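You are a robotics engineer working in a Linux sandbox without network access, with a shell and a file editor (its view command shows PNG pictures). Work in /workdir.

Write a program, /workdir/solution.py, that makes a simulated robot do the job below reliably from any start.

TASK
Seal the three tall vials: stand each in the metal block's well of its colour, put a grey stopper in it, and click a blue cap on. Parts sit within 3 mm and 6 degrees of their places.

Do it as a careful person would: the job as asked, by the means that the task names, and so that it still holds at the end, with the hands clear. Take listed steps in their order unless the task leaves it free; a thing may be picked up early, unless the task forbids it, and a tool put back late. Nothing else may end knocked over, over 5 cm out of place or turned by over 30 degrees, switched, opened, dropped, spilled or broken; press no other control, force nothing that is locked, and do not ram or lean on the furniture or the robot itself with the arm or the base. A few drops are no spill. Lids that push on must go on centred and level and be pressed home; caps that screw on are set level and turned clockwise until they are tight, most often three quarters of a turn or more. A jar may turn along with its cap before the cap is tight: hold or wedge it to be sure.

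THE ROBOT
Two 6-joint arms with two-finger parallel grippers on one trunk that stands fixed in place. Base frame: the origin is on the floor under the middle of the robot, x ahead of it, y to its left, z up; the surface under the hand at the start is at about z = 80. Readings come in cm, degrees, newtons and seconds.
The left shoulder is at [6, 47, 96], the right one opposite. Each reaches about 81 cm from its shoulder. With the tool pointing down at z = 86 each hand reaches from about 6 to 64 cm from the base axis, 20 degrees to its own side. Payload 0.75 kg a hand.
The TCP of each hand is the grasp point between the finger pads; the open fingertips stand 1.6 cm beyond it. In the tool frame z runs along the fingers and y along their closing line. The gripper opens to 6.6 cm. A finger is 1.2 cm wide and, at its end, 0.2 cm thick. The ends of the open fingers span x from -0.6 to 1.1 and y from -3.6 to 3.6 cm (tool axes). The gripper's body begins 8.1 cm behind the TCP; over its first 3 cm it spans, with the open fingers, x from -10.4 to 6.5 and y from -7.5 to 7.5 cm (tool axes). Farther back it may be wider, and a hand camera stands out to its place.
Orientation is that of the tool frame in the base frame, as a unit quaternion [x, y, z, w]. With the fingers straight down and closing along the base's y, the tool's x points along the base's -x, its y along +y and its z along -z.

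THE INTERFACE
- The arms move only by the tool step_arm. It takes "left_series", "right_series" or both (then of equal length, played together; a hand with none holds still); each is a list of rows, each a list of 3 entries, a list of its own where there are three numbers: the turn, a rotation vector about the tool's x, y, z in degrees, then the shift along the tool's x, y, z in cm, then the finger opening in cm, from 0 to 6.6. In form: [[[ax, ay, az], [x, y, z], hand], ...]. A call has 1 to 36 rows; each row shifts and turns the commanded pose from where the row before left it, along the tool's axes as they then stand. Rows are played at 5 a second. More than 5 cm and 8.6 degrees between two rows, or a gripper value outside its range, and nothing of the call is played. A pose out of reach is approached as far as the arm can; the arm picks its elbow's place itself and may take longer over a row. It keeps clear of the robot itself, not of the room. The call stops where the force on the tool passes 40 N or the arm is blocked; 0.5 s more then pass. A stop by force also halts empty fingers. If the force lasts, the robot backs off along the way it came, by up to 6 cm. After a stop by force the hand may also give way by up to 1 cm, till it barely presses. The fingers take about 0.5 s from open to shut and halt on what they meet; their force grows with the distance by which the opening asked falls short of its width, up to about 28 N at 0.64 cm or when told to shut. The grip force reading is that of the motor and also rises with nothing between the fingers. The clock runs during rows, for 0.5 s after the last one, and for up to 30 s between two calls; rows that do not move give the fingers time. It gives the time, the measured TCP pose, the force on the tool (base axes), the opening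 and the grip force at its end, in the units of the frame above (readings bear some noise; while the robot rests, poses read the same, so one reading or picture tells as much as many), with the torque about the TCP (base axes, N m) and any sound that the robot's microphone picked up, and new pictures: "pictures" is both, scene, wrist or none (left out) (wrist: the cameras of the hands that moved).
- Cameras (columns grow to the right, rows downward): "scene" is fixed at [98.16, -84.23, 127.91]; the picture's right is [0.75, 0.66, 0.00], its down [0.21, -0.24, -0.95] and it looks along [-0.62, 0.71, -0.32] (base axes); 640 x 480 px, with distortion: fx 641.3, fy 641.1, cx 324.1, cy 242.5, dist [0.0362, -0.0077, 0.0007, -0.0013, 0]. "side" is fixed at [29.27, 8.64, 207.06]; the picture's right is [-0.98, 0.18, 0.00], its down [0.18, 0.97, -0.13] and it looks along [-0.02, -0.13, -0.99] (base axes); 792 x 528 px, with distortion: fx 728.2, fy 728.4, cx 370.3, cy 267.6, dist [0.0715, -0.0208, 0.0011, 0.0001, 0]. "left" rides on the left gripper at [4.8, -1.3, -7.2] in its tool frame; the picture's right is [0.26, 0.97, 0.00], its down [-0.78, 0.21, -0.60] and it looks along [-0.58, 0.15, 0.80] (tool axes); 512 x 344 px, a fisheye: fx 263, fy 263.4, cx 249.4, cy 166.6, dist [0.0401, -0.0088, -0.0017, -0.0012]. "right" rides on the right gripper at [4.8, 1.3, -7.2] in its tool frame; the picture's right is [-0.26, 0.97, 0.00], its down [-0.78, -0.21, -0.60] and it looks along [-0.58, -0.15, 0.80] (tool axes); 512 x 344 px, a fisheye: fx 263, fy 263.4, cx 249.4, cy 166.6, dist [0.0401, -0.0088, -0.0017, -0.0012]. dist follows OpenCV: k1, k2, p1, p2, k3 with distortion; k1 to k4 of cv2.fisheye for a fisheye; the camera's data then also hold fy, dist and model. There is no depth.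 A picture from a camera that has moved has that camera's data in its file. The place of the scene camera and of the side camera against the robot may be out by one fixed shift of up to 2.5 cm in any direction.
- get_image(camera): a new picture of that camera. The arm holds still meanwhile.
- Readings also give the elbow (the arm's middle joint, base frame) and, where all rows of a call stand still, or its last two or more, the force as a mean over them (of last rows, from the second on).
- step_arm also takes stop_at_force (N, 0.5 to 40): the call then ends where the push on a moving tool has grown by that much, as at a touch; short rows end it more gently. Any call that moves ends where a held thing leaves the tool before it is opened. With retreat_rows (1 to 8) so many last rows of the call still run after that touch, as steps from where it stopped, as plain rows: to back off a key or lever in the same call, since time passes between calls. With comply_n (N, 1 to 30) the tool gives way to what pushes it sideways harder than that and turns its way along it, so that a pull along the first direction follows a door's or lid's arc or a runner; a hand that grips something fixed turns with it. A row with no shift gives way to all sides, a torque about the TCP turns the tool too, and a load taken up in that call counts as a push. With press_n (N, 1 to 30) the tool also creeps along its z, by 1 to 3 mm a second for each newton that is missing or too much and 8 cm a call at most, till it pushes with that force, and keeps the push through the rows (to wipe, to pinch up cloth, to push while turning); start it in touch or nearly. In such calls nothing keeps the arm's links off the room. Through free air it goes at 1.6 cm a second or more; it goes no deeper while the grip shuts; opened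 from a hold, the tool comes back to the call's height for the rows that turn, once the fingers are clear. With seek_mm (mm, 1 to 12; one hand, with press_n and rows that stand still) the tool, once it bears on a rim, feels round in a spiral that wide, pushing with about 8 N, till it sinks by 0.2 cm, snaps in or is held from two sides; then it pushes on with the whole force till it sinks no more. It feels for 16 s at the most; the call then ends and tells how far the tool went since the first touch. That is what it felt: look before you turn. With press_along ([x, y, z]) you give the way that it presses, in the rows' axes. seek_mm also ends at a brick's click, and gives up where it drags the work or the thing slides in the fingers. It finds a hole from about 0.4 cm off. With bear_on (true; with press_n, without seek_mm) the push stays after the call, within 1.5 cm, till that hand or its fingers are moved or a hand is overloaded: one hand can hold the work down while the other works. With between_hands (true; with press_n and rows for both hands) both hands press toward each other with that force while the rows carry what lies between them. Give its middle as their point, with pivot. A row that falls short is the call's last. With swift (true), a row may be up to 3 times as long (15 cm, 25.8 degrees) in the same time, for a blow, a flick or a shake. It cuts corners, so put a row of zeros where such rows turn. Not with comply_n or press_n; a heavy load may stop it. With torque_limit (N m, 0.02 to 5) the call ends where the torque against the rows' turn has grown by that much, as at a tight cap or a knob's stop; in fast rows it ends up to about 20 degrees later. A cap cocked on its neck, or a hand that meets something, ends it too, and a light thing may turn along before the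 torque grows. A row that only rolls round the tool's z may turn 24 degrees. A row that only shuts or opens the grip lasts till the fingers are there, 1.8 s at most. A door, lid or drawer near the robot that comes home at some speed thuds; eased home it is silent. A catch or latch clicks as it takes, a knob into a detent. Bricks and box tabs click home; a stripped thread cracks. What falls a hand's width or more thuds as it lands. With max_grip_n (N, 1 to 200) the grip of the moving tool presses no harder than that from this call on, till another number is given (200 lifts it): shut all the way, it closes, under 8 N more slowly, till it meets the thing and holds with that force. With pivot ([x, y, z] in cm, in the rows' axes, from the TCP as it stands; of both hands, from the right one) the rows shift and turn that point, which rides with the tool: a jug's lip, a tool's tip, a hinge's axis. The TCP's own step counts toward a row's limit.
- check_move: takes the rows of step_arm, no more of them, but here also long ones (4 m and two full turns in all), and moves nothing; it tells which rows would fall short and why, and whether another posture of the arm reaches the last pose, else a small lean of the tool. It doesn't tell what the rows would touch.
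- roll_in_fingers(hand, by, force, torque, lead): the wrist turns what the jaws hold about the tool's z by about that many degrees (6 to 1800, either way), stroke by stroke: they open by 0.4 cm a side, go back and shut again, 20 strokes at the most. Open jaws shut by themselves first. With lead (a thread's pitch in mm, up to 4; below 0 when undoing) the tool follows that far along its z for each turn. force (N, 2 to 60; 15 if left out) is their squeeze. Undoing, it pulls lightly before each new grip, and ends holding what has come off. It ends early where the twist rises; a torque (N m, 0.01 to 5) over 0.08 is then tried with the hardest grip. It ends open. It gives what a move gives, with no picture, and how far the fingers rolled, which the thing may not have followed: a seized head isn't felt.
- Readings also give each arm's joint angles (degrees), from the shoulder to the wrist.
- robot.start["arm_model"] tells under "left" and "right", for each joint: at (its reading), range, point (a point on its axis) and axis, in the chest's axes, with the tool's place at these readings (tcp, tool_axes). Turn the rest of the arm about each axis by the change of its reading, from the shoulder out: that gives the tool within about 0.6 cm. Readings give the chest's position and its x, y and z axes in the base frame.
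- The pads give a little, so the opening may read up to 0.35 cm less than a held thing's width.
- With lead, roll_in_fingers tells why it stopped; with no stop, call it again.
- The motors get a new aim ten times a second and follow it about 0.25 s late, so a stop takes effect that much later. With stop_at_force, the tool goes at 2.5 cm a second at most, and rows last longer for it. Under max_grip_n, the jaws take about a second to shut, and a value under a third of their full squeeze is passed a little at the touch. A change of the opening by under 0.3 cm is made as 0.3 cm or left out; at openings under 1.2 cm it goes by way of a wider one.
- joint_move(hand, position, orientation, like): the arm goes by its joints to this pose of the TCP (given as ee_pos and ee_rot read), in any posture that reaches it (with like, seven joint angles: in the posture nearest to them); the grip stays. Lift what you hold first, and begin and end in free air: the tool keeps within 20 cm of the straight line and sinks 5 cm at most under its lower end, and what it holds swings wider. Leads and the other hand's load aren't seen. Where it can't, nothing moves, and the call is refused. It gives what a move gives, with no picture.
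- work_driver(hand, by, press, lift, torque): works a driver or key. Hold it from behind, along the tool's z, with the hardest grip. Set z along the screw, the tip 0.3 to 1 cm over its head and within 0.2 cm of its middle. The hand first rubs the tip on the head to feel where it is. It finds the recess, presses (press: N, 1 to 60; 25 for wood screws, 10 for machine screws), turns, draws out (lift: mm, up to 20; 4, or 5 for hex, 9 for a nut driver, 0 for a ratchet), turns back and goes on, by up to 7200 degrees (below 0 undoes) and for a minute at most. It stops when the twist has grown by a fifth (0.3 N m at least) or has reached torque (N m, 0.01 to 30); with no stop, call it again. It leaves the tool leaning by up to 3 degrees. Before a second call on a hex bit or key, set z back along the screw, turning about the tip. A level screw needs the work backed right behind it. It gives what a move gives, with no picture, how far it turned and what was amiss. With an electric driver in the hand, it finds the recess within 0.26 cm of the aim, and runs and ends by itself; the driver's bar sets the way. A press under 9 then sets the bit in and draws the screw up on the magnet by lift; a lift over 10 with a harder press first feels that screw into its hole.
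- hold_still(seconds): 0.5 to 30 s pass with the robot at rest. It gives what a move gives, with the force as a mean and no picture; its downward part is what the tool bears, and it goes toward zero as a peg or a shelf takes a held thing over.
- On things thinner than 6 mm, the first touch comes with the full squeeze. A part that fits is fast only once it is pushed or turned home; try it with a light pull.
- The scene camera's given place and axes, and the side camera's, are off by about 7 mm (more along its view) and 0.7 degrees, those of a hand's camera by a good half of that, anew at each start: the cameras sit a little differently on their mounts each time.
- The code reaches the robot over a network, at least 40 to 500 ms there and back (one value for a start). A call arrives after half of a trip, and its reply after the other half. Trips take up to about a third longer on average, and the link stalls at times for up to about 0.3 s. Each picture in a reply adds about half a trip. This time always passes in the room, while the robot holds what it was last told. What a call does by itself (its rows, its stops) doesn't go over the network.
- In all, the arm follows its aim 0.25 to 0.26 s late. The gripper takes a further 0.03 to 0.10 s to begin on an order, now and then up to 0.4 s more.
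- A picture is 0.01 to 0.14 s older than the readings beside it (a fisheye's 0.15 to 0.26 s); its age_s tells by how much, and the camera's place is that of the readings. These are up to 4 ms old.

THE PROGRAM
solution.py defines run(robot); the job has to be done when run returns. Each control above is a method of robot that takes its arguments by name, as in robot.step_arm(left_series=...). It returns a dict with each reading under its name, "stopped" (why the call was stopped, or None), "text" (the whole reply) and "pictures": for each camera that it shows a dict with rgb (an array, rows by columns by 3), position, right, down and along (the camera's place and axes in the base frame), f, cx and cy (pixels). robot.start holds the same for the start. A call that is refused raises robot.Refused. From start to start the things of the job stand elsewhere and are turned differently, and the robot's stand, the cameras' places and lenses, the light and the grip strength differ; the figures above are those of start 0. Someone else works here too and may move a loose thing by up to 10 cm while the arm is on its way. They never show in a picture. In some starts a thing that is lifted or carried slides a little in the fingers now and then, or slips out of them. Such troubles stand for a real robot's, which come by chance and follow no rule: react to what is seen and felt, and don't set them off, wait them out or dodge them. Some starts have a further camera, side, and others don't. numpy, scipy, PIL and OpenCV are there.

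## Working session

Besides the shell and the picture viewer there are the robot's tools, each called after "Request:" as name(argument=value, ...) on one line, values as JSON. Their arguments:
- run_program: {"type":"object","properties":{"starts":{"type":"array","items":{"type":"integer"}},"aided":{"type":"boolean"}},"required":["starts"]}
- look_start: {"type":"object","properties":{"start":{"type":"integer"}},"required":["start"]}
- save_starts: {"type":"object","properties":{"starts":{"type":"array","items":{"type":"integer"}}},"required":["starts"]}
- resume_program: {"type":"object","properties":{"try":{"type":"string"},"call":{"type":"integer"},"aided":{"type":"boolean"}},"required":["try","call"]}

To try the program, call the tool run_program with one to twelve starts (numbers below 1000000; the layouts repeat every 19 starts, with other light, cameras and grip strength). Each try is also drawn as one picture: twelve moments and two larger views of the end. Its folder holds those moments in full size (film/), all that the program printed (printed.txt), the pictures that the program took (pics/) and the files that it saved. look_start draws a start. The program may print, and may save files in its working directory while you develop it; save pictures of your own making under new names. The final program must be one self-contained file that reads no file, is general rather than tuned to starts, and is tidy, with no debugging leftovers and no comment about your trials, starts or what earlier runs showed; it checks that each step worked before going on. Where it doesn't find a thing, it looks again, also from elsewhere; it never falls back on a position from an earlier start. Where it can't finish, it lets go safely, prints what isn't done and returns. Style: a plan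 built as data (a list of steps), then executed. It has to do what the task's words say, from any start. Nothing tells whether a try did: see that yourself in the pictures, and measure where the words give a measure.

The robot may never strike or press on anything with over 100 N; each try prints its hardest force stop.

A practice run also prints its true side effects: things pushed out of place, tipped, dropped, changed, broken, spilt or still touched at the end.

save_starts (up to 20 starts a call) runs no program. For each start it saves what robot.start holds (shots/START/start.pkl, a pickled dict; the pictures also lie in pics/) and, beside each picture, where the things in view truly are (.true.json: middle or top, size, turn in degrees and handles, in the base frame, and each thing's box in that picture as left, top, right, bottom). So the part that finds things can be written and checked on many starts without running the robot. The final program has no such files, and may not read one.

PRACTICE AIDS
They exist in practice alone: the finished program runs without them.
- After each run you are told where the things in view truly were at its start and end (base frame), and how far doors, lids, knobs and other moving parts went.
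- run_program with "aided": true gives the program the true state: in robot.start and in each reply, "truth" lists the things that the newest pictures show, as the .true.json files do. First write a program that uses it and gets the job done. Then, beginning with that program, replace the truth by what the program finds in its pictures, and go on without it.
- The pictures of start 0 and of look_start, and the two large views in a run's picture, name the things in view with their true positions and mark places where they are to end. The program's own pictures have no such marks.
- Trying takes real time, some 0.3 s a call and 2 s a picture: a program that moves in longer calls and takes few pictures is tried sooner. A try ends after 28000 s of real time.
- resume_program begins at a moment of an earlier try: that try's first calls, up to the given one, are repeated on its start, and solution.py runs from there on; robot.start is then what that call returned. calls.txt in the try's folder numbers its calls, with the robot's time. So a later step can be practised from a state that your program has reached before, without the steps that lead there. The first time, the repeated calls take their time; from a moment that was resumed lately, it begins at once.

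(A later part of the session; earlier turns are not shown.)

```bash
cd /workdir; cat src/a_base.py src/d_survey.py
```

```text
"""Seal three headspace vials: vial into its well, stopper into the vial, cap on top.

The arms' readings are some degrees off, so the program first calibrates each arm and
its hand camera on the things that lie on the bench.  From then on it measures parts by
fitting their outlines in the hand cameras' pictures.  Lengths are in cm.
"""
from copy import copy
from dataclasses import dataclass, field
from itertools import combinations

import cv2
import numpy as np
from scipy.optimize import linear_sum_assignment
from scipy.spatial.transform import Rotation

HANDS = ("left", "right")
COLOURS = ("red", "green", "yellow")
UP = np.array([0.0, 0.0, 1.0])

BENCH = 80.0
BLOCK_SIZE = (18.0, 6.0, 2.8)
PITCH = 5.6                 # between neighbouring wells, and between a holder's holes


class Trouble(Exception):
    """A step went wrong; it may be tried again."""


# ---------------------------------------------------------------- geometry

def unit(v):
    return v / np.linalg.norm(v, axis=-1, keepdims=True)


def turn(rotvec):
    return Rotation.from_rotvec(rotvec).as_matrix()


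def turn_between(a, b):
    """Rotation vector, in the base frame, that takes orientation a to b."""
    return Rotation.from_matrix(b @ a.T).as_rotvec()


def angle(a, b):
    return np.degrees(np.arccos(np.clip(unit(a) @ unit(b), -1, 1)))


def level(azimuth):
    """Horizontal unit vector at this azimuth (degrees)."""
    return np.array([np.cos(np.radians(azimuth)), np.sin(np.radians(azimuth)), 0.0])


def azimuth_of(v):
    return np.degrees(np.arctan2(v[1], v[0]))


def apart(a, b):
    """Horizontal distance."""
    return np.hypot(a[0] - b[0], a[1] - b[1])


def frame_along(axis):
    """Rotation matrix whose third column is the axis."""
    x = unit(np.cross([0.0, 1.0, 0.0] if abs(axis[1]) < 0.9 else [1.0, 0.0, 0.0], axis))
    return np.column_stack([x, np.cross(axis, x), axis])


def cylinder(centre, axis, radius, below, above):
    """Points round a cylinder about the centre."""
    circle = np.array([level(a) for a in range(0, 360, 30)]) @ frame_along(axis).T * radius
    return np.vstack([centre + circle + axis * z for z in np.linspace(-below, above, 5)])


def leaning(azimuth, lean):
    """Tool orientation with a level closing line; the fingers point down, leaning by
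    `lean` degrees toward the azimuth."""
    z = level(azimuth) * np.sin(np.radians(lean)) - UP * np.cos(np.radians(lean))
    y = level(azimuth + 90)
    return np.column_stack([np.cross(y, z), y, z])


class Chain:
    """Kinematics of one arm as its readings have it (six joints, radians)."""
    USED = [0, 1, 3, 4, 5, 6]

    def __init__(self, model, chest):
        self.zero = np.radians(model["at"])[self.USED]
        self.limits = np.radians(model["range"])[self.USED]
        self.axes = unit(np.array(model["axis"], float)[self.USED])
        self.points = np.array(model["point"], float)[self.USED] + chest
        self.tcp = np.array(model["tcp"]) + chest
        self.tool = Rotation.from_matrix(np.array(model["tool_axes"]).T).as_matrix()
        self.shoulder = self.points[1]

    def forward(self, q):
        """Tool position and orientation, and each joint's axis and a point on it."""
        R, t = np.eye(3), np.zeros(3)
        axes, points = [], []
        turns = turn(self.axes * (q - self.zero)[:, None])
        for axis, point, Q in zip(self.axes, self.points, turns):
            axes.append(R @ axis)
            points.append(R @ point + t)
            R, t = R @ Q, t + R @ (point - Q @ point)
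        return R @ self.tcp + t, R @ self.tool, np.array(axes), np.array(points)

    def inverse(self, p, R, q, pose=None):
        """Joints near q that put the tool at (p, R), or None; pose corrects `forward`."""
        for _ in range(25):
            state = self.forward(q)
            here, axes, points = state[0], state[2], state[3]
            true_p, true_R = pose(*state) if pose else state[:2]
            miss = np.r_[p - true_p, turn_between(true_R, R)]
            if np.abs(miss).max() < 1e-4:
                return q
            J = np.vstack([np.cross(axes, here - points).T, axes.T])
            step = np.linalg.solve(J.T @ J + 1e-5 * np.eye(6), J.T @ miss)
            q = q + step / max(1.0, np.abs(step).max() / 0.5)
        return None


# ---------------------------------------------------------------- what stands where

@dataclass(eq=False)
class View:
    """A picture, with the arm's readings in the form that `true_cameras` takes."""
    hand: str
    picture: Picture
    reading: tuple
    number: int = 0
    found: list = field(default_factory=list)       # (kind, colour, ray in the camera's axes)


@dataclass(eq=False)
class Mark:
    """A thing that stands on the bench, and the rays along which views have seen it."""
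    kind: str
    colour: str
    at: np.ndarray
    rays: dict = field(default_factory=dict)        # by the view's number
    belief: float = 0.0     # rises when it is seen, falls when it should be and isn't
    seen: int = 0           # the number of the last view that showed it
    gone: bool = False


class Survey:
    """The things on the bench and the arms' errors, adjusted together."""

    def __init__(self):
        self.error = {hand: np.zeros(len(ARM_SPREAD)) for hand in HANDS}
        self.views, self.marks, self.count = [], [], 0

    def place(self, view):
        c, R = true_cameras(self.error[view.hand], *(x[None] for x in view.reading))
        view.picture.c, view.picture.R = c[0], R[0]

    def take_in(self, view):
        picture = view.picture
        view.found = [(fit.kind, fit.colour, unit((fit.centre - picture.c) @ picture.R))
                      for fit in picture.standing_things()]
        view.number = self.count = self.count + 1

    def learn(self, view):
        """Calibrate on this view, too."""
        self.take_in(view)
        self.views.append(view)
        self.match(view, 2.5)
        self.adjust(2.5)

    def update(self, view):
        """Bring the marks up to date, leaving the calibration as it is."""
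        self.take_in(view)
        self.match(view, 0.7)
        self.check(view)

    def match(self, view, gate):
        """Give each find to the nearest mark of its sort, or begin a new mark."""
        self.place(view)
        picture = view.picture
        for kind, colour, ray in view.found:
            way = picture.R @ ray
            distance = (BENCH + SHAPES[kind].height - picture.c[2]) / min(way[2], -0.05)
            at = picture.c + way * distance
            alike = [m for m in self.marks if (m.kind, m.colour) == (kind, colour)
                     and not m.gone and view.number not in m.rays]
            misses = [np.linalg.norm(np.cross(m.at - at, way)) for m in alike]
            single = gate > 1 and kind in ("ring", "vial")
            if alike and min(misses) < gate * (2.5 if single else 1):
                mark = alike[int(np.argmin(misses))]
            else:
                mark = Mark(kind, colour, at)
                self.marks.append(mark)
            mark.rays[view.number], mark.seen = ray, view.number
            mark.belief = min(max(mark.belief, 0) + 1, 4)

    def check(self, view):
        """Look straight at each mark that the view should show and hasn't."""
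        picture = view.picture
        for mark in self.marks:
            if mark.gone or view.number in mark.rays or np.linalg.norm(mark.at - picture.c) > 40:
                continue
            if picture.shows(mark.kind, mark.at) < 0.85:
                continue
            fit = picture.fit(mark.kind, mark.colour, mark.at, reach=3.0)
            if fit and fit.support > 0.55 and fit.agreement > 0.7 and self.agrees(fit, mark, view):
                mark.rays[view.number] = unit((fit.centre - picture.c) @ picture.R)
                mark.belief = min(mark.belief + 0.5, 4)
            else:
                mark.belief -= 0.5
        self.marks = [m for m in self.marks if m.belief > -1 or len(m.rays) > 3]

    @staticmethod
    def agrees(fit, mark, view):
        ray, off = mark.at - view.picture.c, fit.centre - mark.at
        return (np.linalg.norm(np.cross(unit(ray), off)) < 0.4
                and abs(unit(ray) @ off) < 0.1 * np.linalg.norm(ray))

    def rebuild(self):
        """Sort all finds afresh, ever more strictly, as the calibration gets better."""
        for gate in (1.0, 0.6):
            self.marks = []
            for view in self.views:
                self.match(view, gate)
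            self.adjust(gate)
        for view in self.views:
            self.place(view)
            self.check(view)
        self.adjust(gate)
        self.views = []

    def adjust(self, gate):
        """Robust least squares over the arms' errors and the places of the marks."""
        marks = [m for m in self.marks if len(m.rays) > 1]
        if not marks:
            return
        index = {view.number: i for i, view in enumerate(self.views)}
        views, which, rays = map(np.array, zip(*[(index[number], k, ray) for k, m in enumerate(marks)
                                                 for number, ray in m.rays.items()]))
        sides = np.array([HANDS.index(view.hand) for view in self.views])
        readings = [np.array(x) for x in zip(*[view.reading for view in self.views])]
        errors = np.array([self.error[hand] for hand in HANDS])
        places = np.array([m.at for m in marks])
        blur = np.array([0.06 if m.kind == "vial" else 0.03 for m in marks])[which]

        def misses(errors, places):
            (c0, R0), (c1, R1) = (true_cameras(error, *readings) for error in errors)
            c, R = np.where(sides[:, None], c1, c0), np.where(sides[:, None, None], R1, R0)
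            ways = np.einsum("ni,nij->nj", places[which] - c[views], R[views])
            noise = np.hypot(0.0015, blur / np.linalg.norm(ways, axis=1))
            return (unit(ways) - rays) / noise[:, None]

        n, rows = len(ARM_SPREAD), np.arange(len(rays))
        prior = np.r_[np.tile(ARM_SPREAD, 2) ** -2.0, np.full(2 * len(marks), 1e-2)]
        for scale in (12 * gate, 5 * gate, max(2.0, 2 * gate)):
            miss = misses(errors, places)
            J = np.zeros((len(rays), 3, len(prior)))
            for k, e in enumerate(np.eye(n)):
                J[rows, :, sides[views] * n + k] = (misses(errors + 1e-5 * e, places) - miss) * 1e5
            for k, e in enumerate(np.eye(3)[:2]):
                J[rows, :, 2 * n + 2 * which + k] = (misses(errors, places + 1e-5 * e) - miss) * 1e5
            weight = np.repeat(1 / (1 + (miss ** 2).sum(1) / scale ** 2), 3)
            J = J.reshape(-1, len(prior))
            drift = np.r_[errors.ravel(), np.zeros(2 * len(marks))]
            step = np.linalg.solve(J.T @ (J * weight[:, None]) + np.diag(prior),
                                   -J.T @ (weight * miss.ravel()) - prior * drift)
            errors = errors + step[:2 * n].reshape(2, n)
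            places[:, :2] += step[2 * n:].reshape(-1, 2)
        self.error = dict(zip(HANDS, errors))
        for mark, at in zip(marks, places):
            mark.at = at

    def standing(self, kind, colour=None):
        """The marks of this sort, the surest first."""
        marks = [m for m in self.marks if m.kind == kind and colour in (None, m.colour)
                 and not m.gone and m.belief > 0]
        return sorted(marks, key=lambda m: (-m.belief, -len(m.rays)))

    def wells(self):
        """Each well's place, from the latest two rings that lie the right way apart."""
        rings = [(i, m) for i, colour in enumerate(COLOURS) for m in self.standing("ring", colour)]
        pairs = [(min(a.seen, b.seen), a.belief + b.belief + j - i, i, a.at, (b.at - a.at) / (j - i))
                 for (i, a), (j, b) in combinations(rings, 2)
                 if i < j and abs(apart(a.at, b.at) - PITCH * (j - i)) < 0.45]
        if not pairs:
            return None
        first, at, stride = max(pairs, key=lambda pair: pair[:2])[2:]
        return {colour: at + stride * (i - first) for i, colour in enumerate(COLOURS)}


class Fix:
    """Where a thing is, from its expected height and its fits in several close pictures."""

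    def __init__(self, at):
        self.at, self.weight, self.count = at, np.diag([1.0, 1.0, 0.12 ** -2]), 0

    def add(self, picture, fit, offset=0.0):
        ray = fit.centre - picture.c
        by_size = 0.03 if fit.kind == "vial" else 0.008
        spread = (np.linalg.inv(fit.information + 1e-3 * np.eye(3))
                  + 0.003 ** 2 * (ray @ ray) * np.eye(3) + by_size ** 2 * np.outer(ray, ray))
        weight = np.linalg.inv(spread)
        self.weight = self.weight + weight
        self.at = self.at + np.linalg.solve(self.weight, weight @ (fit.centre + offset - self.at))
        self.count += 1
```

```bash
cd /workdir; cat src/b_vision.py src/c_hand.py
```

```text
# ---------------------------------------------------------------- pictures

@dataclass(frozen=True)
class Shape:
    """A round thing.  Each section is (radius, height, radius, height) about the point
    that stands for the thing, which is `height` over the bench when it stands there."""
    sections: tuple
    height: float
    foot: float = 0.0       # how far the thing reaches below that point
    top: float = 0.0        # and above it


SHAPES = {
    "ring": Shape(((1.96, 0.0, 1.96, 0.0),), 2.8),
    "vial": Shape(((1.14, -0.84, 1.14, 0.84),), 4.7, 4.7, 2.8),     # its coloured band
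    "stopper": Shape(((0.95, -0.2, 0.95, 0.2), (0.56, -1.08, 0.6, -0.2)), 1.17, 1.17, 0.2),
    "flange": Shape(((0.96, -0.21, 0.96, 0.21),), 8.67),            # of a stopper in its vial
    "cap": Shape(((1.27, -0.68, 1.27, 0.68),), 0.71, 0.71, 0.69),
    "small hole": Shape(((0.6, 0.0, 0.6, 0.0),), 0.8),
    "large hole": Shape(((1.2, 0.0, 1.2, 0.0),), 1.6),
}
KINDS_OF = {"red": ("ring", "vial"), "green": ("ring", "vial"), "yellow": ("ring", "vial"),
            "blue": ("cap",), "grey": ("stopper",), "dark": ("small hole", "large hole")}
TINT_OF = {"stopper": "grey", "flange": "grey", "cap": "blue"}
TINTS = {"red": (1, -0.7, -0.3), "green": (-0.8, 1, -0.2), "yellow": (0.4, 0.6, -1),
         "blue": (-0.2, -0.8, 1), "grey": (-0.33, -0.34, -0.33), "dark": (-0.33, -0.34, -0.33)}
HUES = {"red": (340, 374), "yellow": (38, 64), "green": (105, 172), "blue": (211, 248)}


@dataclass
class Fit:
    """A shape fitted in one picture."""
    kind: str
    colour: str
    centre: np.ndarray
    axis: np.ndarray
    support: float          # share of the whole outline that lies on an edge
    agreement: float        # the same share of the part that is in view
    scatter: float          # px
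    size: float             # px
    information: np.ndarray


class Picture:
    """A hand camera's picture; R (columns right, down, along) and c place the camera."""

    def __init__(self, data):
        self.rgb = np.ascontiguousarray(data["rgb"]).astype(np.float32)
        self.focal = np.array([data["f"], data.get("fy", data["f"])])
        self.middle = np.array([data["cx"], data["cy"]])
        self.dist = np.array(data.get("dist", [0.0] * 4))[:4]
        axes = np.column_stack([data["right"], data["down"], data["along"]])
        self.R = Rotation.from_matrix(axes).as_matrix()
        self.c = np.array(data["position"], float)
        self.hidden = np.zeros(self.rgb.shape[:2], np.uint8)
        self.masks = self._colour_masks()

    def _bend(self, theta):
        return 1 + sum(k * theta ** (2 * i + 2) for i, k in enumerate(self.dist))

    def project(self, points):
        v = (points - self.c) @ self.R
        r = np.hypot(v[..., 0], v[..., 1]) + 1e-9
        theta = np.minimum(np.arctan2(r, v[..., 2]), 1.5)
        return self.middle + self.focal * v[..., :2] * (theta * self._bend(theta) / r)[..., None]

    def rays(self, pixels):
        m = (np.asarray(pixels, float) - self.middle) / self.focal
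        r = theta = np.linalg.norm(m, axis=-1, keepdims=True) + 1e-9
        for _ in range(6):
            theta = r / self._bend(theta)
        return np.concatenate([m / r * np.sin(theta), np.cos(theta)], -1) @ self.R.T

    def on_plane(self, pixels, z):
        ray = self.rays(pixels)
        return self.c + ray * ((z - self.c[2]) / np.minimum(ray[..., 2:], -1e-3))

    def in_view(self, pixels, margin=2):
        rows, columns = self.hidden.shape
        u, v = np.round(pixels[..., 0]).astype(int), np.round(pixels[..., 1]).astype(int)
        inside = (u >= margin) & (u < columns - margin) & (v >= margin) & (v < rows - margin)
        return inside & (self.hidden[np.clip(v, 0, rows - 1), np.clip(u, 0, columns - 1)] == 0)

    def hide(self, points):
        """Take no notice of what the picture shows of the convex body round these points."""
        if ((points - self.c) @ self.R[:, 2]).min() > 0:
            hull = cv2.convexHull(np.round(self.project(points)).astype(np.int32))
            cv2.fillConvexPoly(self.hidden, hull, 1)

    @staticmethod
    def sample(image, pixels):
        return cv2.remap(image, pixels.astype(np.float32), None, cv2.INTER_LINEAR,
                         borderMode=cv2.BORDER_REPLICATE)

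    def _colour_masks(self):
        smooth = cv2.GaussianBlur(self.rgb, (0, 0), 0.8)
        grey = smooth.mean(2)
        bright = smooth[(grey > np.percentile(grey, 55)) & (smooth.max(2) < 250)]
        if len(bright) > 500:
            white = np.median(bright, 0)
            gain = np.clip(white.mean() / white, 0.8, 1.25).astype(np.float32)
            self.rgb, smooth = self.rgb * gain, smooth * gain
        hue, saturation, value = cv2.split(cv2.cvtColor(smooth, cv2.COLOR_RGB2HSV))
        chroma = saturation * value
        strong = (saturation > 0.3) & (chroma > 22)
        masks, self.tinged = {}, {}         # glare and shadow leave only a tinge of a colour
        for name, (low, high) in HUES.items():
            masks[name] = strong & ((hue - low) % 360 < high - low)
            faint = ~strong & ((hue - low + 22) % 360 < high - low + 44)
            tinged = masks[name] | faint & (smooth @ TINTS[name] > (6 if name == "blue" else 12))
            self.tinged[name] = cv2.dilate(tinged.astype(np.uint8), np.ones((3, 3), np.uint8))
        around = cv2.morphologyEx(grey, cv2.MORPH_CLOSE, np.ones((75, 75), np.uint8))
        self.shade = grey / np.maximum(around, 1)
        self.plain = (saturation < 0.25) | (chroma < 18)
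        self.vivid = saturation > 0.62
        return masks

    def blobs(self, colour):
        """Middle and area of each patch of this colour."""
        if colour in self.masks:
            layers = [self.masks[colour], self.masks[colour] & self.vivid]
        else:
            limits = (0.4, 0.55) if colour == "dark" else (0.45, 0.55, 0.65, 0.75)
            layers = [self.plain & (self.shade < limit) for limit in limits]
        for layer in layers:
            mask = (layer & (self.hidden == 0)).astype(np.uint8)
            for contour in cv2.findContours(mask, cv2.RETR_LIST, cv2.CHAIN_APPROX_SIMPLE)[0]:
                m = cv2.moments(cv2.convexHull(contour))
                if m["m00"] > 14 and cv2.contourArea(contour, True) < 0:
                    yield np.array([m["m10"], m["m01"]]) / m["m00"], m["m00"]

    def outline(self, kind, centre, axis):
        """Points on the shape's outline (about its centre) and their outward normals."""
        phi = np.linspace(0, 2 * np.pi, 48, endpoint=False)
        circle = np.column_stack([np.cos(phi), np.sin(phi), 0 * phi]) @ frame_along(axis).T
        loops = []
        for r0, z0, r1, z1 in SHAPES[kind].sections:
            points = circle * r0 + axis * z0
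            if z1 != z0:
                points = np.vstack([points, circle * r1 + axis * z1])
            hull = cv2.convexHull(self.project(centre + points).astype(np.float32),
                                  returnPoints=False)[:, 0]
            if kind == "vial":      # glass: only the band's near half counts
                facing = np.flatnonzero(circle @ (self.c - centre) > r0)
                if len(facing) > 4:
                    side = circle[facing] @ np.cross(axis, self.c - centre)
                    facing = facing[np.argsort(side)]
                    hull = np.r_[facing, facing[::-1] + len(phi)]
            loops.append(points[hull])
        pixels = [self.project(centre + loop).astype(np.float32) for loop in loops]
        points, normals = [], []
        for i, (loop, uv) in enumerate(zip(loops, pixels)):
            run = np.r_[0, np.cumsum(np.linalg.norm(np.roll(uv, -1, 0) - uv, axis=1))]
            at = np.linspace(0, run[-1], int(np.clip(run[-1] / 2, 16, 90)), endpoint=False)
            along = np.column_stack([np.interp(at, run, np.r_[x, x[0]]) for x in loop.T])
            here = self.project(centre + along)
            tangent = unit(np.roll(here, -1, 0) - np.roll(here, 1, 0) + 1e-9)
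            normal = tangent[:, ::-1] * [1, -1] * np.sign(cv2.contourArea(uv, True))
            keep = np.ones(len(at), bool)
            for other in pixels[:i] + pixels[i + 1:]:
                keep &= [cv2.pointPolygonTest(other, tuple(p), True) < -2 for p in here]
            points.append(along[keep])
            normals.append(normal[keep])
        return np.vstack(points), np.vstack(normals)

    def edges(self, colour, pixels, normals, reach):
        """How far along each normal the colour ends, and whether an edge is there."""
        steps = np.arange(-reach - 2.5, reach + 2.51, 0.5)
        line = pixels[:, None] + normals[:, None] * steps[:, None]
        beside = normals[:, None, ::-1] * [0.8, -0.8]
        profile = sum(self.sample(self.rgb, line + s * beside) for s in (-1, 0, 1)) / 3
        change = cv2.filter2D(profile, -1, np.array([[1, 2, 2, 0, -2, -2, -1]]) / 5)
        drop, contrast = change @ TINTS[colour], np.linalg.norm(change, axis=2)
        if colour == "grey":        # what lies behind it may be lighter, darker or coloured
            drop = 0.58 * contrast
        elif colour in HUES:
            drop = np.maximum(drop, 0) + 0.25 * contrast
        peak = (drop >= np.roll(drop, 1, 1)) & (drop >= np.roll(drop, -1, 1))
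        score = drop * peak * np.exp(-0.5 * (steps / (0.8 * reach)) ** 2) * (abs(steps) <= reach)
        rows, best = np.arange(len(pixels)), np.clip(score.argmax(1), 4, len(steps) - 5)
        before, at, after = (drop[rows, best + i] for i in (-1, 0, 1))
        bend = np.minimum(before - 2 * at + after, -1e-6)
        offset = steps[best] + 0.25 * np.clip((before - after) / bend, -1, 1)
        inside = self.tinged.get(colour, self.plain).astype(np.uint8)
        found = (score[rows, best] > 7) & (self.sample(inside, line[rows, best - 3][None])[0] > 0)
        return offset, found

    def fit(self, kind, colour, first, axis=UP, reach=6.0):
        """Move the shape from its first place till its outline lies on edges."""
        centre, ray, distance = first, unit(first - self.c), np.linalg.norm(first - self.c)
        prior = np.eye(3) * 1e-2 + np.outer(ray, ray) / (0.06 * distance) ** 2
        for reach in (reach, reach, max(2.0, reach / 2), 2.0, 2.0):
            points, normals = self.outline(kind, centre, axis)
            pixels = self.project(centre + points)
            visible = self.in_view(pixels)
            offset, found = self.edges(colour, pixels, normals, reach)
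            found &= visible
            if found.sum() < 8:
                return None
            J = np.column_stack([((self.project(centre + points + 1e-3 * way) - pixels)
                                  * normals).sum(1) * 1e3 for way in np.eye(3)])
            step = np.zeros(3)
            for scale in (reach, reach / 2, reach / 4, reach / 4):
                weight = found / (1 + ((offset - J @ step) / scale) ** 2) ** 2
                information = J.T @ (J * weight[:, None])
                step = np.linalg.solve(information + prior,
                                       J.T @ (weight * offset) - prior @ (centre - first))
            centre = centre + step
            if not 0.5 < np.linalg.norm(centre - self.c) / distance < 2:
                return None
        error = np.abs(offset - J @ step)
        good = found & (error < 0.9)
        if good.sum() < 8:
            return None
        return Fit(kind, colour, centre, axis, good.mean(), good.sum() / visible.sum(),
                   np.sqrt(np.mean(error[good] ** 2)), np.ptp(pixels, axis=0).max(), information)

    def shows(self, kind, at):
        """The share of a standing thing's outline that is in view."""
        ray = unit(at - self.c)
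        if ray @ self.R[:, 2] < 0.3 or kind == "vial" and angle(ray, -UP) < 22:
            return 0.0
        return self.in_view(self.project(at + self.outline(kind, at, UP)[0])).mean()

    def sight(self, kind, colour, at, axis=UP):
        """The fit of a thing that should be about here, or None if it isn't."""
        ray = at - self.c
        distance = np.linalg.norm(ray)
        best = None
        for reach in np.clip(np.array([0.08, 0.3, 0.6]) * self.focal[0] / distance, 2, 16):
            fit = self.fit(kind, colour, at, axis, reach)
            if fit and fit.agreement > (best.agreement + 0.1 if best else 0.55) and fit.support > 0.25:
                off = fit.centre - at
                if (np.linalg.norm(np.cross(unit(ray), off)) < 0.8
                        and abs(unit(ray) @ off) < 0.12 * distance):
                    best = fit
        return best

    def opaque(self, centre):
        """Whether a level disc about this point is of one shade, darker than the bench."""
        disc = np.vstack([cylinder(centre, UP, radius, 0, 0) for radius in (0.25, 0.7)])
        shade = self.sample(self.shade, self.project(disc)[None])
        return np.percentile(shade, 80) < 0.82 and shade.std() < 0.09

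    def fit_blob(self, kind, colour, middle, area, z, axis=UP):
        """Fit the shape to a patch, if the patch has about the size it would have at height z."""
        aim = np.array(middle)
        for _ in range(2):
            centre = self.on_plane(aim, z)
            if not 4 < np.linalg.norm(centre - self.c) < 60:
                return None
            pixels = self.project(centre + self.outline(kind, centre, axis)[0])
            m = cv2.moments(cv2.convexHull(pixels.astype(np.float32)))
            if not 0.4 * m["m00"] < area < 2.0 * m["m00"]:
                return None
            aim += middle - np.array([m["m10"], m["m01"]]) / m["m00"]
        reach = np.clip(0.2 * np.sqrt(area), 2.5, 9)
        return self.fit(kind, colour, self.on_plane(aim, z), axis, reach)

    def standing_things(self):
        """Every known thing that the picture shows standing on the bench."""
        fits = []
        for colour, kinds in KINDS_OF.items():
            seen = []
            for middle, area in self.blobs(colour):
                if any(np.linalg.norm(middle - m) < 1.5 and 0.8 < area / a < 1.25 for m, a in seen):
                    continue
                seen.append((middle, area))
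                for kind in kinds:
                    z = BENCH + SHAPES[kind].height
                    fit = self.fit_blob(kind, colour, middle, area, z)
                    if fit and fit.support > 0.6 and fit.agreement > 0.72 and fit.size > 9:
                        if 0.8 < (self.c[2] - fit.centre[2]) / (self.c[2] - z) < 1.25:
                            fits.append(fit)
        kept = []
        for fit in sorted(fits, key=lambda f: (f.colour not in HUES, f.colour == "dark"
                                               and f.agreement < 0.95, f.scatter - f.agreement)):
            if not any(self.covers(other, fit) for other in kept):
                kept.append(fit)
        return kept

    def covers(self, one, other):
        """Whether the other's middle lies on the body of the one."""
        shape = SHAPES[one.kind]
        ends = [0.0] if other.colour in HUES else np.linspace(-shape.foot, shape.top, 9)
        body = self.project(one.centre + np.outer(ends, one.axis))
        return np.linalg.norm(body - self.project(other.centre), axis=1).min() < 0.45 * one.size


# ---------------------------------------------------------------- hand and arm calibration

# One finger about its inner face, in the tool frame: corners of the tip, and the way the
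# two long edges run that the hand's camera sees.
TIP_NEAR, TIP_FAR = np.array([0.87, 0.0, 1.56]), np.array([-0.10, 0.0, 1.56])
TIP_BACK = TIP_NEAR + [0.0, 0.25, 0.0]
FAR_EDGE, NEAR_EDGE = np.array([-0.362, 0.1, -1.0]), np.array([0.203, 0.424, -1.0])
KNUCKLE = np.array([[x, y, z] for x in (-1.0, 2.5) for y in (0.6, 3.8) for z in (-3.0, -6.0)])


def both_fingers(points, width):
    return [(points + [0, width / 2, 0]) * [1, side, 1] for side in (-1, 1)]


def finger_mask(picture, p, R, width, grow=3):
    """Where the fingers of the tool at (p, R) are in the picture."""
    steps = np.linspace(0, 7, 15)[:, None]
    blade = np.vstack([TIP_FAR + FAR_EDGE * steps, TIP_BACK + NEAR_EDGE * steps,
                       TIP_NEAR + [0.203, 0.1, -1] * steps])
    slices = [blade[[i, i + 1, i + 15, i + 16, i + 30, i + 31]] for i in range(14)]
    mask = np.zeros(picture.hidden.shape, np.uint8)
    for solid in slices + [KNUCKLE]:
        for points in both_fingers(solid, width):
            pixels = np.round(picture.project(p + points @ R.T)).astype(np.int32)
            cv2.fillConvexPoly(mask, cv2.convexHull(pixels), 1)
    return cv2.dilate(mask, np.ones((grow, grow), np.uint8))


def fit_fingers(pictures, c, R):
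    """The camera's true place (c, R) in the tool frame, from the fingers' edges in
    pictures given as (picture, opening)."""
    lines = [(TIP_NEAR, TIP_FAR - TIP_NEAR, np.linspace(0.2, 0.8, 8), 1),
             (TIP_FAR, FAR_EDGE, np.linspace(0.3, 4, 16), 1),
             (TIP_BACK, NEAR_EDGE, np.linspace(0.3, 3, 16), -1)]
    points = np.vstack([start + way * at[:, None] for start, way, at, _ in lines])
    ahead = np.vstack([start + way * (at[:, None] + 0.01 * sense)
                       for start, way, at, sense in lines])
    spread = np.r_[[0.35] * 3, np.radians([0.3] * 3)]

    def project(picture, x, where):
        picture.c, picture.R = c + x[:3], turn(x[3:]) @ R
        return picture.project(where)

    x = np.zeros(6)
    for reach in (24, 20, 12, 6, 3, 2, 2):
        rows = []
        for picture, width in pictures:
            kept = picture.c, picture.R
            for side, here, there in zip((-1, 1), both_fingers(points, width),
                                         both_fingers(ahead, width)):
                pixels = project(picture, x, here)
                normals = unit(project(picture, x, there) - pixels)[:, ::-1] * [-side, side]
                offset, found = picture.edges("dark", pixels, normals, reach)
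                J = [((project(picture, x + 1e-4 * e, here) - pixels) * normals).sum(1) * 1e4
                     for e in np.eye(6)]
                rows.append(np.column_stack(J + [offset])[found])
            picture.c, picture.R = kept
        J, offset = np.hsplit(np.vstack(rows), [6])
        offset, step = offset[:, 0], np.zeros(6)
        for scale in (reach, reach / 2, reach / 4, reach / 4):
            weight = 1 / len(pictures) / (1 + ((offset - J @ step) / scale) ** 2) ** 2
            step = np.linalg.solve(J.T @ (J * weight[:, None]) + np.diag(spread ** -2.0),
                                   J.T @ (weight * offset) - x / spread ** 2)
        x += step
    share = (np.abs(offset - J @ step) < 0.8).sum() / (2 * len(points) * len(pictures))
    return c + x[:3], turn(x[3:]) @ R, share


# What can be off in an arm: joint zeros (6), sag of four joints under the arm's weight,
# the camera's turn (3) and shift (3) on the tool, and the place of the arm's foot (3).
ARM_SPREAD = np.r_[np.radians([1.5, 1.0, 1.0, 3.0, 3.0, 3.0]), np.radians([0.1, 0.2, 0.5, 0.5]),
                   np.radians([0.4] * 3), [0.15] * 3, [0.25] * 3]


def weight_torques(p, axes, points):
    """Gravity's torque on joints two to five, in rough units."""
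    links = [((points[1] + points[2]) / 2, 1.0, 1), ((points[2] + points[4]) / 2, 0.8, 3),
             ((points[4] + p) / 2, 0.8, 4)]
    return np.array([sum(axes[j] @ np.cross(at - points[j], -UP * mass / 10)
                         for at, mass, last in links if j <= last) for j in range(1, 5)])


def true_cameras(error, c, R, axes, points, torques):
    """Where cameras truly are that read (c, R), for an arm with this error; all stacked."""
    c = c + R @ error[13:16]
    R = R @ turn(error[10:13])
    off = np.tile(error[:6], (len(c), 1))
    off[:, 1:5] += torques * error[6:10]
    for j in reversed(range(6)):
        Q = turn(axes[:, j] * off[:, j:j + 1])
        c = points[:, j] + np.einsum("nij,nj->ni", Q, c - points[:, j])
        R = Q @ R
    return c + error[16:19], R
```

```bash
cd /workdir; cat src/e_arm.py src/f_room.py; cat dev/trace.py dev/ed.py dev/mk.sh
```

```text
# ---------------------------------------------------------------- one arm

LONGEST_REACH = 59.7        # from the shoulder to the wrist, short of a straight elbow
EASY_REACH = 58.3           # the same with a margin, for planning
HAND_LENGTH = 20.0
PLAY = np.radians([0.27, 0.75, 0.42, 0.12, 0.14, 0.22])     # friction lets a joint trail this far
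SOFTNESS = np.radians([0.45, 0.21, 0.22, 0.35, 0.07, 2.2])  # it gives this much for each N m
DOWN = leaning(0, 0)


class Arm:
    """Moves one arm to true poses and takes its camera's pictures."""

    def __init__(self, robot, hand, survey):
        start = robot.start
        self.robot, self.hand, self.survey = robot, hand, survey
        self.side = 1 if hand == "left" else -1
        self.chain = Chain(start["arm_model"][hand], np.array(start["chest position"]))
        self.heard, self.parked = "", False
        self.read(start)
        self.aim, self.opening, self.slack = self.q, self.width, np.zeros(6)
        self.lens, (p, R) = Picture(start["pictures"][hand]), self.chain.forward(self.q)[:2]
        self.camera = (self.lens.c - p) @ R, R.T @ self.lens.R

    def read(self, reply):
        p = np.array(reply[self.hand + "_ee_pos"])
        R = Rotation.from_quat(reply[self.hand + "_ee_rot"]).as_matrix()
        rough = np.radians(reply[self.hand + "_joint angles"])[Chain.USED]
        exact = self.chain.inverse(p, R, rough)
        self.q = rough if exact is None else exact
        self.width = reply[self.hand + "_width"]
        self.push = reply[self.hand + "_contact_force"][2]
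        self.heard += str(reply.get("heard") or "")
        self.reply = reply

    def reading(self, p, R, axes, points):
        return (p + R @ self.camera[0], R @ self.camera[1], axes, points,
                weight_torques(p, axes, points))

    def corrected(self, *state):
        c, R = true_cameras(self.survey.error[self.hand], *(x[None] for x in self.reading(*state)))
        R = R[0] @ self.camera[1].T
        return c[0] - R @ self.camera[0], R

    def pose(self):
        """Where the tool truly is."""
        return self.corrected(*self.chain.forward(self.q))

    def at(self, point):
        """Where this point of the tool frame truly is."""
        p, R = self.pose()
        return p + R @ point

    def bearing(self, p):
        return azimuth_of(p - self.chain.shoulder)

    def stretch(self, p, R):
        return np.linalg.norm(p - HAND_LENGTH * R[:, 2] - self.chain.shoulder)

    def drawn_in(self, p, R):
        """The nearest place to p, at its height, that the tool reaches with ease."""
        inward = -level(self.bearing(p - HAND_LENGTH * R[:, 2]))
        places = (p + inward * way for way in np.arange(0, 40, 0.25))
        return next((x for x in places if self.stretch(x, R) <= EASY_REACH), p)

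    def polar(self, p, R):
        """A pose as the wrist's bearing and radius, the tool's height, its twist and its tilt."""
        wrist, azimuth = p - HAND_LENGTH * R[:, 2], azimuth_of(R[:, 1]) - 90
        bearing = self.bearing(wrist)
        return np.r_[bearing, apart(wrist, self.chain.shoulder), p[2],
                     (azimuth - bearing + 180) % 360 - 180,
                     turn_between(DOWN, turn(UP * np.radians(-azimuth)) @ R)]

    def from_polar(self, polar):
        R = turn(UP * np.radians(polar[0] + polar[3])) @ turn(polar[4:]) @ DOWN
        p = self.chain.shoulder + level(polar[0]) * polar[1] + HAND_LENGTH * R[:, 2]
        return np.r_[p[:2], polar[2]], R

    def joints(self, p, R, seed):
        """Joints near the seed that truly put the tool at (p, R), or None."""
        q = self.chain.inverse(p, R, seed, self.corrected)
        if q is None:
            return None
        low, high = self.chain.limits.T
        points = self.chain.forward(q)[3]
        within = np.all((q > low + 0.04) & (q < high - 0.04))
        return q if within and np.linalg.norm(points[4] - points[1]) <= LONGEST_REACH else None

    def reaches(self, p, R):
        """Whether the arm can work at this pose; it steers badly with a straight wrist."""
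        bearing, twist = self.polar(p, R)[[0, 3]] * self.side
        q = self.joints(p, R, np.radians([-bearing, 10, 80, 0, 70, twist]))
        return q is not None and q[4] > np.radians(17)

    def play(self, path, opening=None, picture=False):
        """Command these joint angles, one row each."""
        self.opening = self.opening if opening is None else opening
        poses = [self.chain.forward(q)[:2] for q in [self.aim, *path]]
        rows = [[np.degrees(R.T @ turn_between(R, next_R)).round(6).tolist(),
                 (R.T @ (next_p - p)).tolist(), float(min(self.opening, 6.6))]
                for (p, R), (next_p, next_R) in zip(poses, poses[1:])]
        try:
            self.read(self.robot.step_arm(**{self.hand + "_series": rows},
                                          pictures="wrist" if picture else "none"))
        except self.robot.Refused as refusal:
            raise Trouble(f"the {self.hand} arm refused a move: {refusal}") from refusal
        self.parked = False
        for q in path:
            self.aim, self.slack = q, np.clip(self.slack + q - self.aim, -PLAY, PLAY)
        if self.reply["stopped"] or "out of reach" in self.reply["text"]:
            self.aim, self.slack = self.q, np.zeros(6)
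        if self.reply["stopped"]:
            raise Trouble(f"the {self.hand} arm was stopped: {self.reply['stopped']}")

    def sweep(self, p, R, opening=None, pace=3.0):
        """Move through free air to (p, R), round the shoulder, so that a load stays upright."""
        first, goal = self.polar(*self.corrected(*self.chain.forward(self.aim))), self.polar(p, R)
        rough = [self.from_polar(x) for x in np.linspace(first, goal, 9)]
        rows = 8 * max(max(np.linalg.norm(b[0] - a[0]) / pace,
                           np.degrees(np.linalg.norm(turn_between(a[1], b[1]))) / 6.5)
                       for a, b in zip(rough, rough[1:]))
        path = [self.aim]
        for polar in np.linspace(first, goal, int(rows) + 2)[1:]:
            path.append(self.joints(*self.from_polar(polar), path[-1]))
            if path[-1] is None:
                raise Trouble("a place is out of reach")
        for i in range(1, len(path), 36):
            self.play(path[i:i + 36], opening)

    def park(self, tilt=np.zeros(3)):
        if not self.parked:
            self.sweep(*self.from_polar(np.r_[14 * self.side, 13, BENCH + 24, 0, tilt]), pace=4.0)
            self.parked = True

    def levers(self, point):
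        """How the joints shift the tool's point, and how a shift of the tool turns the joints."""
        here, facing, axes, points = self.chain.forward(self.q)
        to_joints = np.linalg.pinv(np.vstack([np.cross(axes, here - points).T, axes.T]))[:, :3]
        return np.cross(axes, here + facing @ point - points).T, to_joints

    def step(self, target, point, pace=1.0):
        """Shift the tool, unturned, so that its point comes to the target, allowing for play."""
        miss = target - self.at(point)
        to_point, to_joints = self.levers(point)
        shift = miss.copy()
        for _ in range(40):
            ahead = self.slack + to_joints @ shift
            shift += 0.7 * (miss - to_point @ (ahead - np.clip(ahead, -PLAY, PLAY)))
        (p, R), path = self.corrected(*self.chain.forward(self.aim)), [self.aim]
        for share in np.linspace(0, 1, int(np.linalg.norm(shift) / pace) + 3)[1:]:
            path.append(self.chain.inverse(p + shift * share, R, path[-1], self.corrected))
            if path[-1] is None:
                raise Trouble("a place is out of reach")
        self.play(path[1:])

    def lower(self, target, point):
        """Let the tool's point down to the target in short steps, till it bears on something."""
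        here, free = self.at(point), 3.5
        for _ in range(int((here[2] - target[2]) / 0.3) + 5):
            way = target - here
            if way[2] > -0.12:
                break
            steer = 0.8 if apart(here, target) > 0.06 else 0.0
            self.step(here + way * [steer, steer, 1 / np.ceil(-way[2] / 0.4)], point)
            before, here = here, self.at(point)
            if before[2] - here[2] > 0.25:
                free = min(max(free, self.push), 6.0)
            elif self.push > free + 3.5:
                break
        return here[2]

    def settle(self, target, point, tolerance):
        """Come down to the target, from above again as long as it is missed."""
        for tries in range(4):
            if tries:
                self.step(target + UP * 1.0, point)
            self.lower(target, point)
            if apart(self.at(point), target) < tolerance * (1 + tries / 4):
                break

    def press(self, target, point, limit):
        """Push the tool's point straight down, ever harder, till something snaps, the force is
        at its limit or the point is at the target; then ease off."""
        rest, slack = self.aim, self.slack
        for _ in range(14):
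            way = target - self.at(point)
            if "snap" in self.heard or self.push > limit or way[2] > 0:
                break
            to_point, to_joints = self.levers(point)
            more = SOFTNESS * (-0.04 * UP @ to_point) + to_joints @ (way * [0.8, 0.8, 0])
            self.play(np.linspace(self.aim, self.aim + more, 5)[1:])
        self.play(np.linspace(self.aim, rest, 5)[1:])
        self.slack = slack

    def grip(self, opening):
        self.play([self.aim] * 3, opening)

    def look(self):
        """A view from where the arm rests."""
        self.play([self.aim] * 2, picture=True)
        view = View(self.hand, Picture(self.reply["pictures"][self.hand]),
                    self.reading(*self.chain.forward(self.q)))
        self.survey.place(view)
        view.picture.hidden = finger_mask(view.picture, *self.pose(), self.width)
        return view

    def preview(self, R, opening):
        """A picture that tells only what the fingers would hide, with the TCP at the origin."""
        picture = copy(self.lens)
        picture.c, picture.R = R @ self.camera[0], R @ self.camera[1]
        picture.hidden = finger_mask(picture, np.zeros(3), R, opening)
        return picture

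    def find_fingers(self):
        """Tell the camera's true place on the tool from the fingers' edges."""
        picture = self.look().picture
        c, R, share = fit_fingers([(picture, self.width)], *self.camera)
        if share > 0.7:
            self.camera = c, R
        return share > 0.7


# ---------------------------------------------------------------- room for the hand

SAFE = BENCH + 11.5         # nothing of the job reaches up to here
LEANS = (0, 10, 18, 25, 30, 35, 40, 45)


@dataclass(frozen=True)
class Part:
    """How a part is handled.  Heights are those of its point, over the bench."""
    radius: float
    pad: tuple              # a place on the finger pads through which its axis runs
    depth: float            # how far the fingertips reach below its point
    entry: float            # where it begins to enter its place
    seat: float             # where it ends


PARTS = {"vial": Part(1.15, (0.3, 0, 0.6), 0.5, 7.5, 5.55),
         "stopper": Part(0.96, (0.36, 0, 1.1), 0.45, 9.5, 8.67),
         "cap": Part(1.3, (0.36, 0, 1.1), 0.4, 9.6, 8.5)}


@dataclass
class Solid:
    """An upright box, grown by a radius; with no box, a cylinder."""
    at: np.ndarray
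    top: float
    radius: float = 0.0
    half: tuple = (0.0, 0.0)
    azimuth: float = 0.0

    def distance(self, points):
        axes = np.column_stack([level(self.azimuth), level(self.azimuth + 90)])
        out = np.abs((points - self.at) @ axes) - self.half
        side = np.linalg.norm(np.maximum(out, 0), axis=-1) + np.minimum(out.max(-1), 0) - self.radius
        above = points[..., 2] - self.top
        return np.where((side > 0) & (above > 0), np.hypot(side, above), np.maximum(side, above))


def row_solid(first, last, width, top):
    """The bar in which a row of holes runs from the first to the last."""
    return Solid((first + last) / 2, top, 0.0, (apart(first, last) / 2 + 2.4, width / 2),
                 azimuth_of(last - first))


def hand_points(opening):
    """Points on the fingers, the camera and the gripper's body, in the tool frame."""
    back = np.linspace(0, 9.6, 13)[:, None]
    edges = [TIP_FAR + FAR_EDGE * back, TIP_NEAR + [0.203, 0.1, -1] * back,
             TIP_BACK + NEAR_EDGE * back, TIP_FAR + [0, 0.25, 0] + [-0.362, 0.424, -1] * back]
    blade = np.vstack(edges + [(a + b) / 2 for a, b in zip(edges, edges[1:] + edges[:1])])
    body = [[x, y, -8.1] for x in np.linspace(-10.4, 6.5, 10) for y in np.linspace(-7.5, 7.5, 9)]
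    camera = [[x, y, -6.3] for x in (3.5, 5.0, 6.5) for y in np.linspace(-3, 3, 5)]
    return np.vstack([*both_fingers(blade, opening), body, camera])


def grasp_point(kind, lean):
    """Where the point of an upright part lies in the frame of a tool that leans so."""
    part, up = PARTS[kind], leaning(0, lean).T @ UP
    lowest = min(TIP_NEAR @ up, TIP_FAR @ up)
    return part.pad + up * (lowest + part.depth - part.pad @ up)


def opening_for(kind):
    return 2 * PARTS[kind].radius + 1.5


@dataclass
class Stance:
    """How a hand stands to a place, and where its TCP waits above it."""
    arm: Arm
    lean: float
    R: np.ndarray
    hover: np.ndarray
    cost: float

    def lookouts(self, preview, body, steepest):
        """Up to three places near the hover from which the camera has the freest view of the
        body's points, looking no more steeply down than `steepest` degrees off the plumb."""
        clear = cv2.distanceTransform(np.pad(1 - preview.hidden, 1), cv2.DIST_L2, 3)

        def cost(place):
            free = preview.sample(clear, preview.project(body - place)[None] + 1).clip(max=15)
            ray = body.mean(0) - place - preview.c
            return (0.35 * np.linalg.norm(ray) + 0.2 * apart(place, self.hover) - free.mean()
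                    + 0.5 * max(steepest - angle(ray, -UP), 0))

        ring = [self.hover + level(a) * r for r in (3, 5, 7, 9, 11) for a in range(0, 360, 15)]
        places = [x for x in ring if self.arm.stretch(x, self.R) <= EASY_REACH]
        used = []
        for place in sorted([self.hover] + places, key=cost):
            if (len(used) < 3 and all(apart(place, other) > 5 for other in used)
                    and self.arm.reaches(place, self.R)):
                used.append(place)
                yield place


def best_stance(arm, kind, lean, low, rise, solids):
    """The roomiest way for this arm to bring a part's point straight down by `rise` to `low`."""
    point, shape, part = grasp_point(kind, lean), SHAPES[kind], PARTS[kind]
    hand = hand_points(opening_for(kind))
    load = cylinder(point, leaning(0, lean).T @ UP, part.radius, shape.foot, shape.top)
    sightline = np.linspace(point, arm.camera[0], 8)
    near = [solid for solid in solids if solid.distance(low) < 15]
    climb = SAFE + shape.foot - low[2]
    options = []
    for twist in range(-90, 91, 10):
        R = leaning(arm.bearing(low) + twist, lean)
        bottom = low - R @ point
        top = bottom + UP * rise
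        stretch = max(arm.stretch(bottom, R), arm.stretch(top, R))
        if stretch > EASY_REACH:
            continue
        hover = arm.drawn_in(bottom + UP * max(climb, rise), R)
        way = np.linspace(top, hover, 5)[:-1]
        points = np.vstack([np.vstack([hand, sightline]) @ R.T + p for p in (bottom, *way[::2])]
                           + [load @ R.T + p for p in way])
        room = min([2.5] + [solid.distance(points).min() for solid in near])
        if room > 0.25:
            cost = (0.8 * (2.5 - room) ** 2 + 2 * max(1 - room, 0) ** 2 / room + (twist / 90) ** 2
                    + (max(stretch - 55, 0) / 3) ** 2 + (lean / 28) ** 2)
            options.append((Stance(arm, lean, R, hover, cost), bottom))
    for stance, bottom in sorted(options, key=lambda option: option[0].cost)[:8]:
        if all(arm.reaches(p, stance.R) for p in (bottom, stance.hover)):
            return stance
    return None
import traceback
_run=run; RB=[None]
NAME={'stopper':'rubber','flange':'rubber','cap':'snap','ring':'block'}
def tname(kind,colour): return NAME.get(kind) or dict(red='wood',green='cork',yellow='resin')[colour]
def true_of(kind,colour,near):
    t=RB[0].find(tname(kind,colour),near)
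    if not t: return None
    c=np.array(t['centre'])
    if kind=='ring': c=c+level(t['yaw'])*5.6*(COLOURS.index(colour)-1)+UP*1.4
    else: c=c+UP*{'vial':.95,'stopper':.47,'flange':.47,'cap':0}[kind]
    return c,t.get('tilt')
def wrap(cls,name,before=None,after=None):
    f=getattr(cls,name)
    def g(self,*a,**k):
        if before: before(self,*a,**k)
        r=f(self,*a,**k)
        if after: after(self,r,*a,**k)
        return r
    setattr(cls,name,g)
def sdesc(s): return s and f'{s.arm.hand} lean {s.lean} twist {s.arm.polar(s.hover,s.R)[3]:.0f} cost {s.cost:.1f}'
wrap(Job,'bring',before=lambda j,*a:log('=== bring',*a))
wrap(Job,'take',before=lambda j,m,s:log('== take',m.kind,m.colour,m.at,sdesc(s)))
wrap(Job,'overlook',before=lambda j,s,*a:log('= overlook',sdesc(s)))
wrap(Job,'insert',before=lambda j,c:log('== insert',c))
wrap(Job,'set_down',before=lambda j,s=None:log('== set_down',s))
wrap(Job,'make_good',before=lambda j,*a:log('== make_good',*a),after=lambda j,r,*a:log('= made good',r))
wrap(Job,'tamp',before=lambda j,*a:log('== tamp'),after=lambda j,r,*a:log('= tamped',r))
wrap(Job,'feel_in',before=lambda j,w:log('= feel_in',j.load.kind))
wrap(Job,'let_go',before=lambda j:log('= let_go at',j.load.arm.at(j.load.point)))
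def _fix(f,r,pic,fit,offset=0):
    t=true_of(fit.kind,fit.colour,fit.centre)
    log('  fix',fit.kind,f.at,'fit-fix',fit.centre+offset-f.at,'%.2f %.2f %.2f'%(fit.support,fit.agreement,fit.scatter),'fix-true',t and (f.at-offset-t[0],t[1]))
wrap(Fix,'add',after=_fix)
def _wl(j,r,pic):
    l=j.load; x=l.arm.at(l.point); t=true_of(l.kind,l.colour,x)
    log('  load',l.kind,l.point,'seen',l.fit if l.sure else 'UNSEEN','at',x,'axis',l.arm.pose()[1]@l.axis,'w',l.arm.width,'at-true',t and (x-t[0],t[1]))
wrap(Job,'watch_load',after=_wl)
wrap(Arm,'settle',after=lambda a,r,t,p,*x:log('  settled',a.at(p)-t))
wrap(Arm,'lower',after=lambda a,r,t,p,**k:log('  lowered',a.at(p)-t,a.push,k and 'in' or ''))
wrap(Arm,'press',before=lambda a,t,p,*x:log('  press from',a.at(p)-t),after=lambda a,r,t,p,*x:log('  pressed',a.at(p)-t,a.heard))
wrap(Arm,'step',after=lambda a,r,t,p,**k:log('  stepped',a.at(p)-t))
REC=[]
def _sight(pic,r,kind,colour,at,axis=UP): REC.append(dict(n=RB[0].n,c=pic.c,R=pic.R,hidden=np.packbits(pic.hidden),kind=kind,colour=colour,at=at,axis=axis,ok=r is not None,true=true_of(kind,colour,at)))
wrap(Picture,'sight',after=_sight)
def _cal(j,r):
    for m in sorted(j.survey.marks,key=lambda m:m.kind):
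        if m.belief>0: log('  mark',m.kind,m.colour,m.at[:2],len(m.rays),m.belief)
    log('  wells',j.wells)
    for a in j.arms: log('  err',np.degrees(j.survey.error[a.hand][:13]),j.survey.error[a.hand][13:],a.camera[0])
wrap(Job,'calibrate',after=_cal)
_ti=Trouble.__init__
def _t(self,*a): _ti(self,*a); log('!!! TROUBLE',*a)
Trouble.__init__=_t
def run(robot):
    robot=RB[0]=Spy(robot)
    try: _run(robot)
    except Exception: log(traceback.format_exc()); print(traceback.format_exc()[-600:])
    finally: robot.save(); pickle.dump(REC,open('sights.pkl','wb'))
def edit(p,*pairs):
    p='/workdir/src/'+p; s=open(p).read()
    for a,b in pairs:
        if isinstance(a,tuple): a=s[s.index(a[0]):s.index(a[1],s.index(a[0])) if a[1] else None]
        assert s.count(a)==1,(p,a,s.count(a))
        s=s.replace(a,b)
    open(p,'w').write(s)
#!/bin/bash
# mk.sh probe.py : src (a..e or all) + probe -> solution.py
cd /workdir; (cat src/*.py; echo; echo "import sys; sys.path.insert(0,'/workdir/dev')"; echo "from shim import *"; cat "$@") > solution.py; python3 -m py_compile solution.py && wc -l solution.py
```

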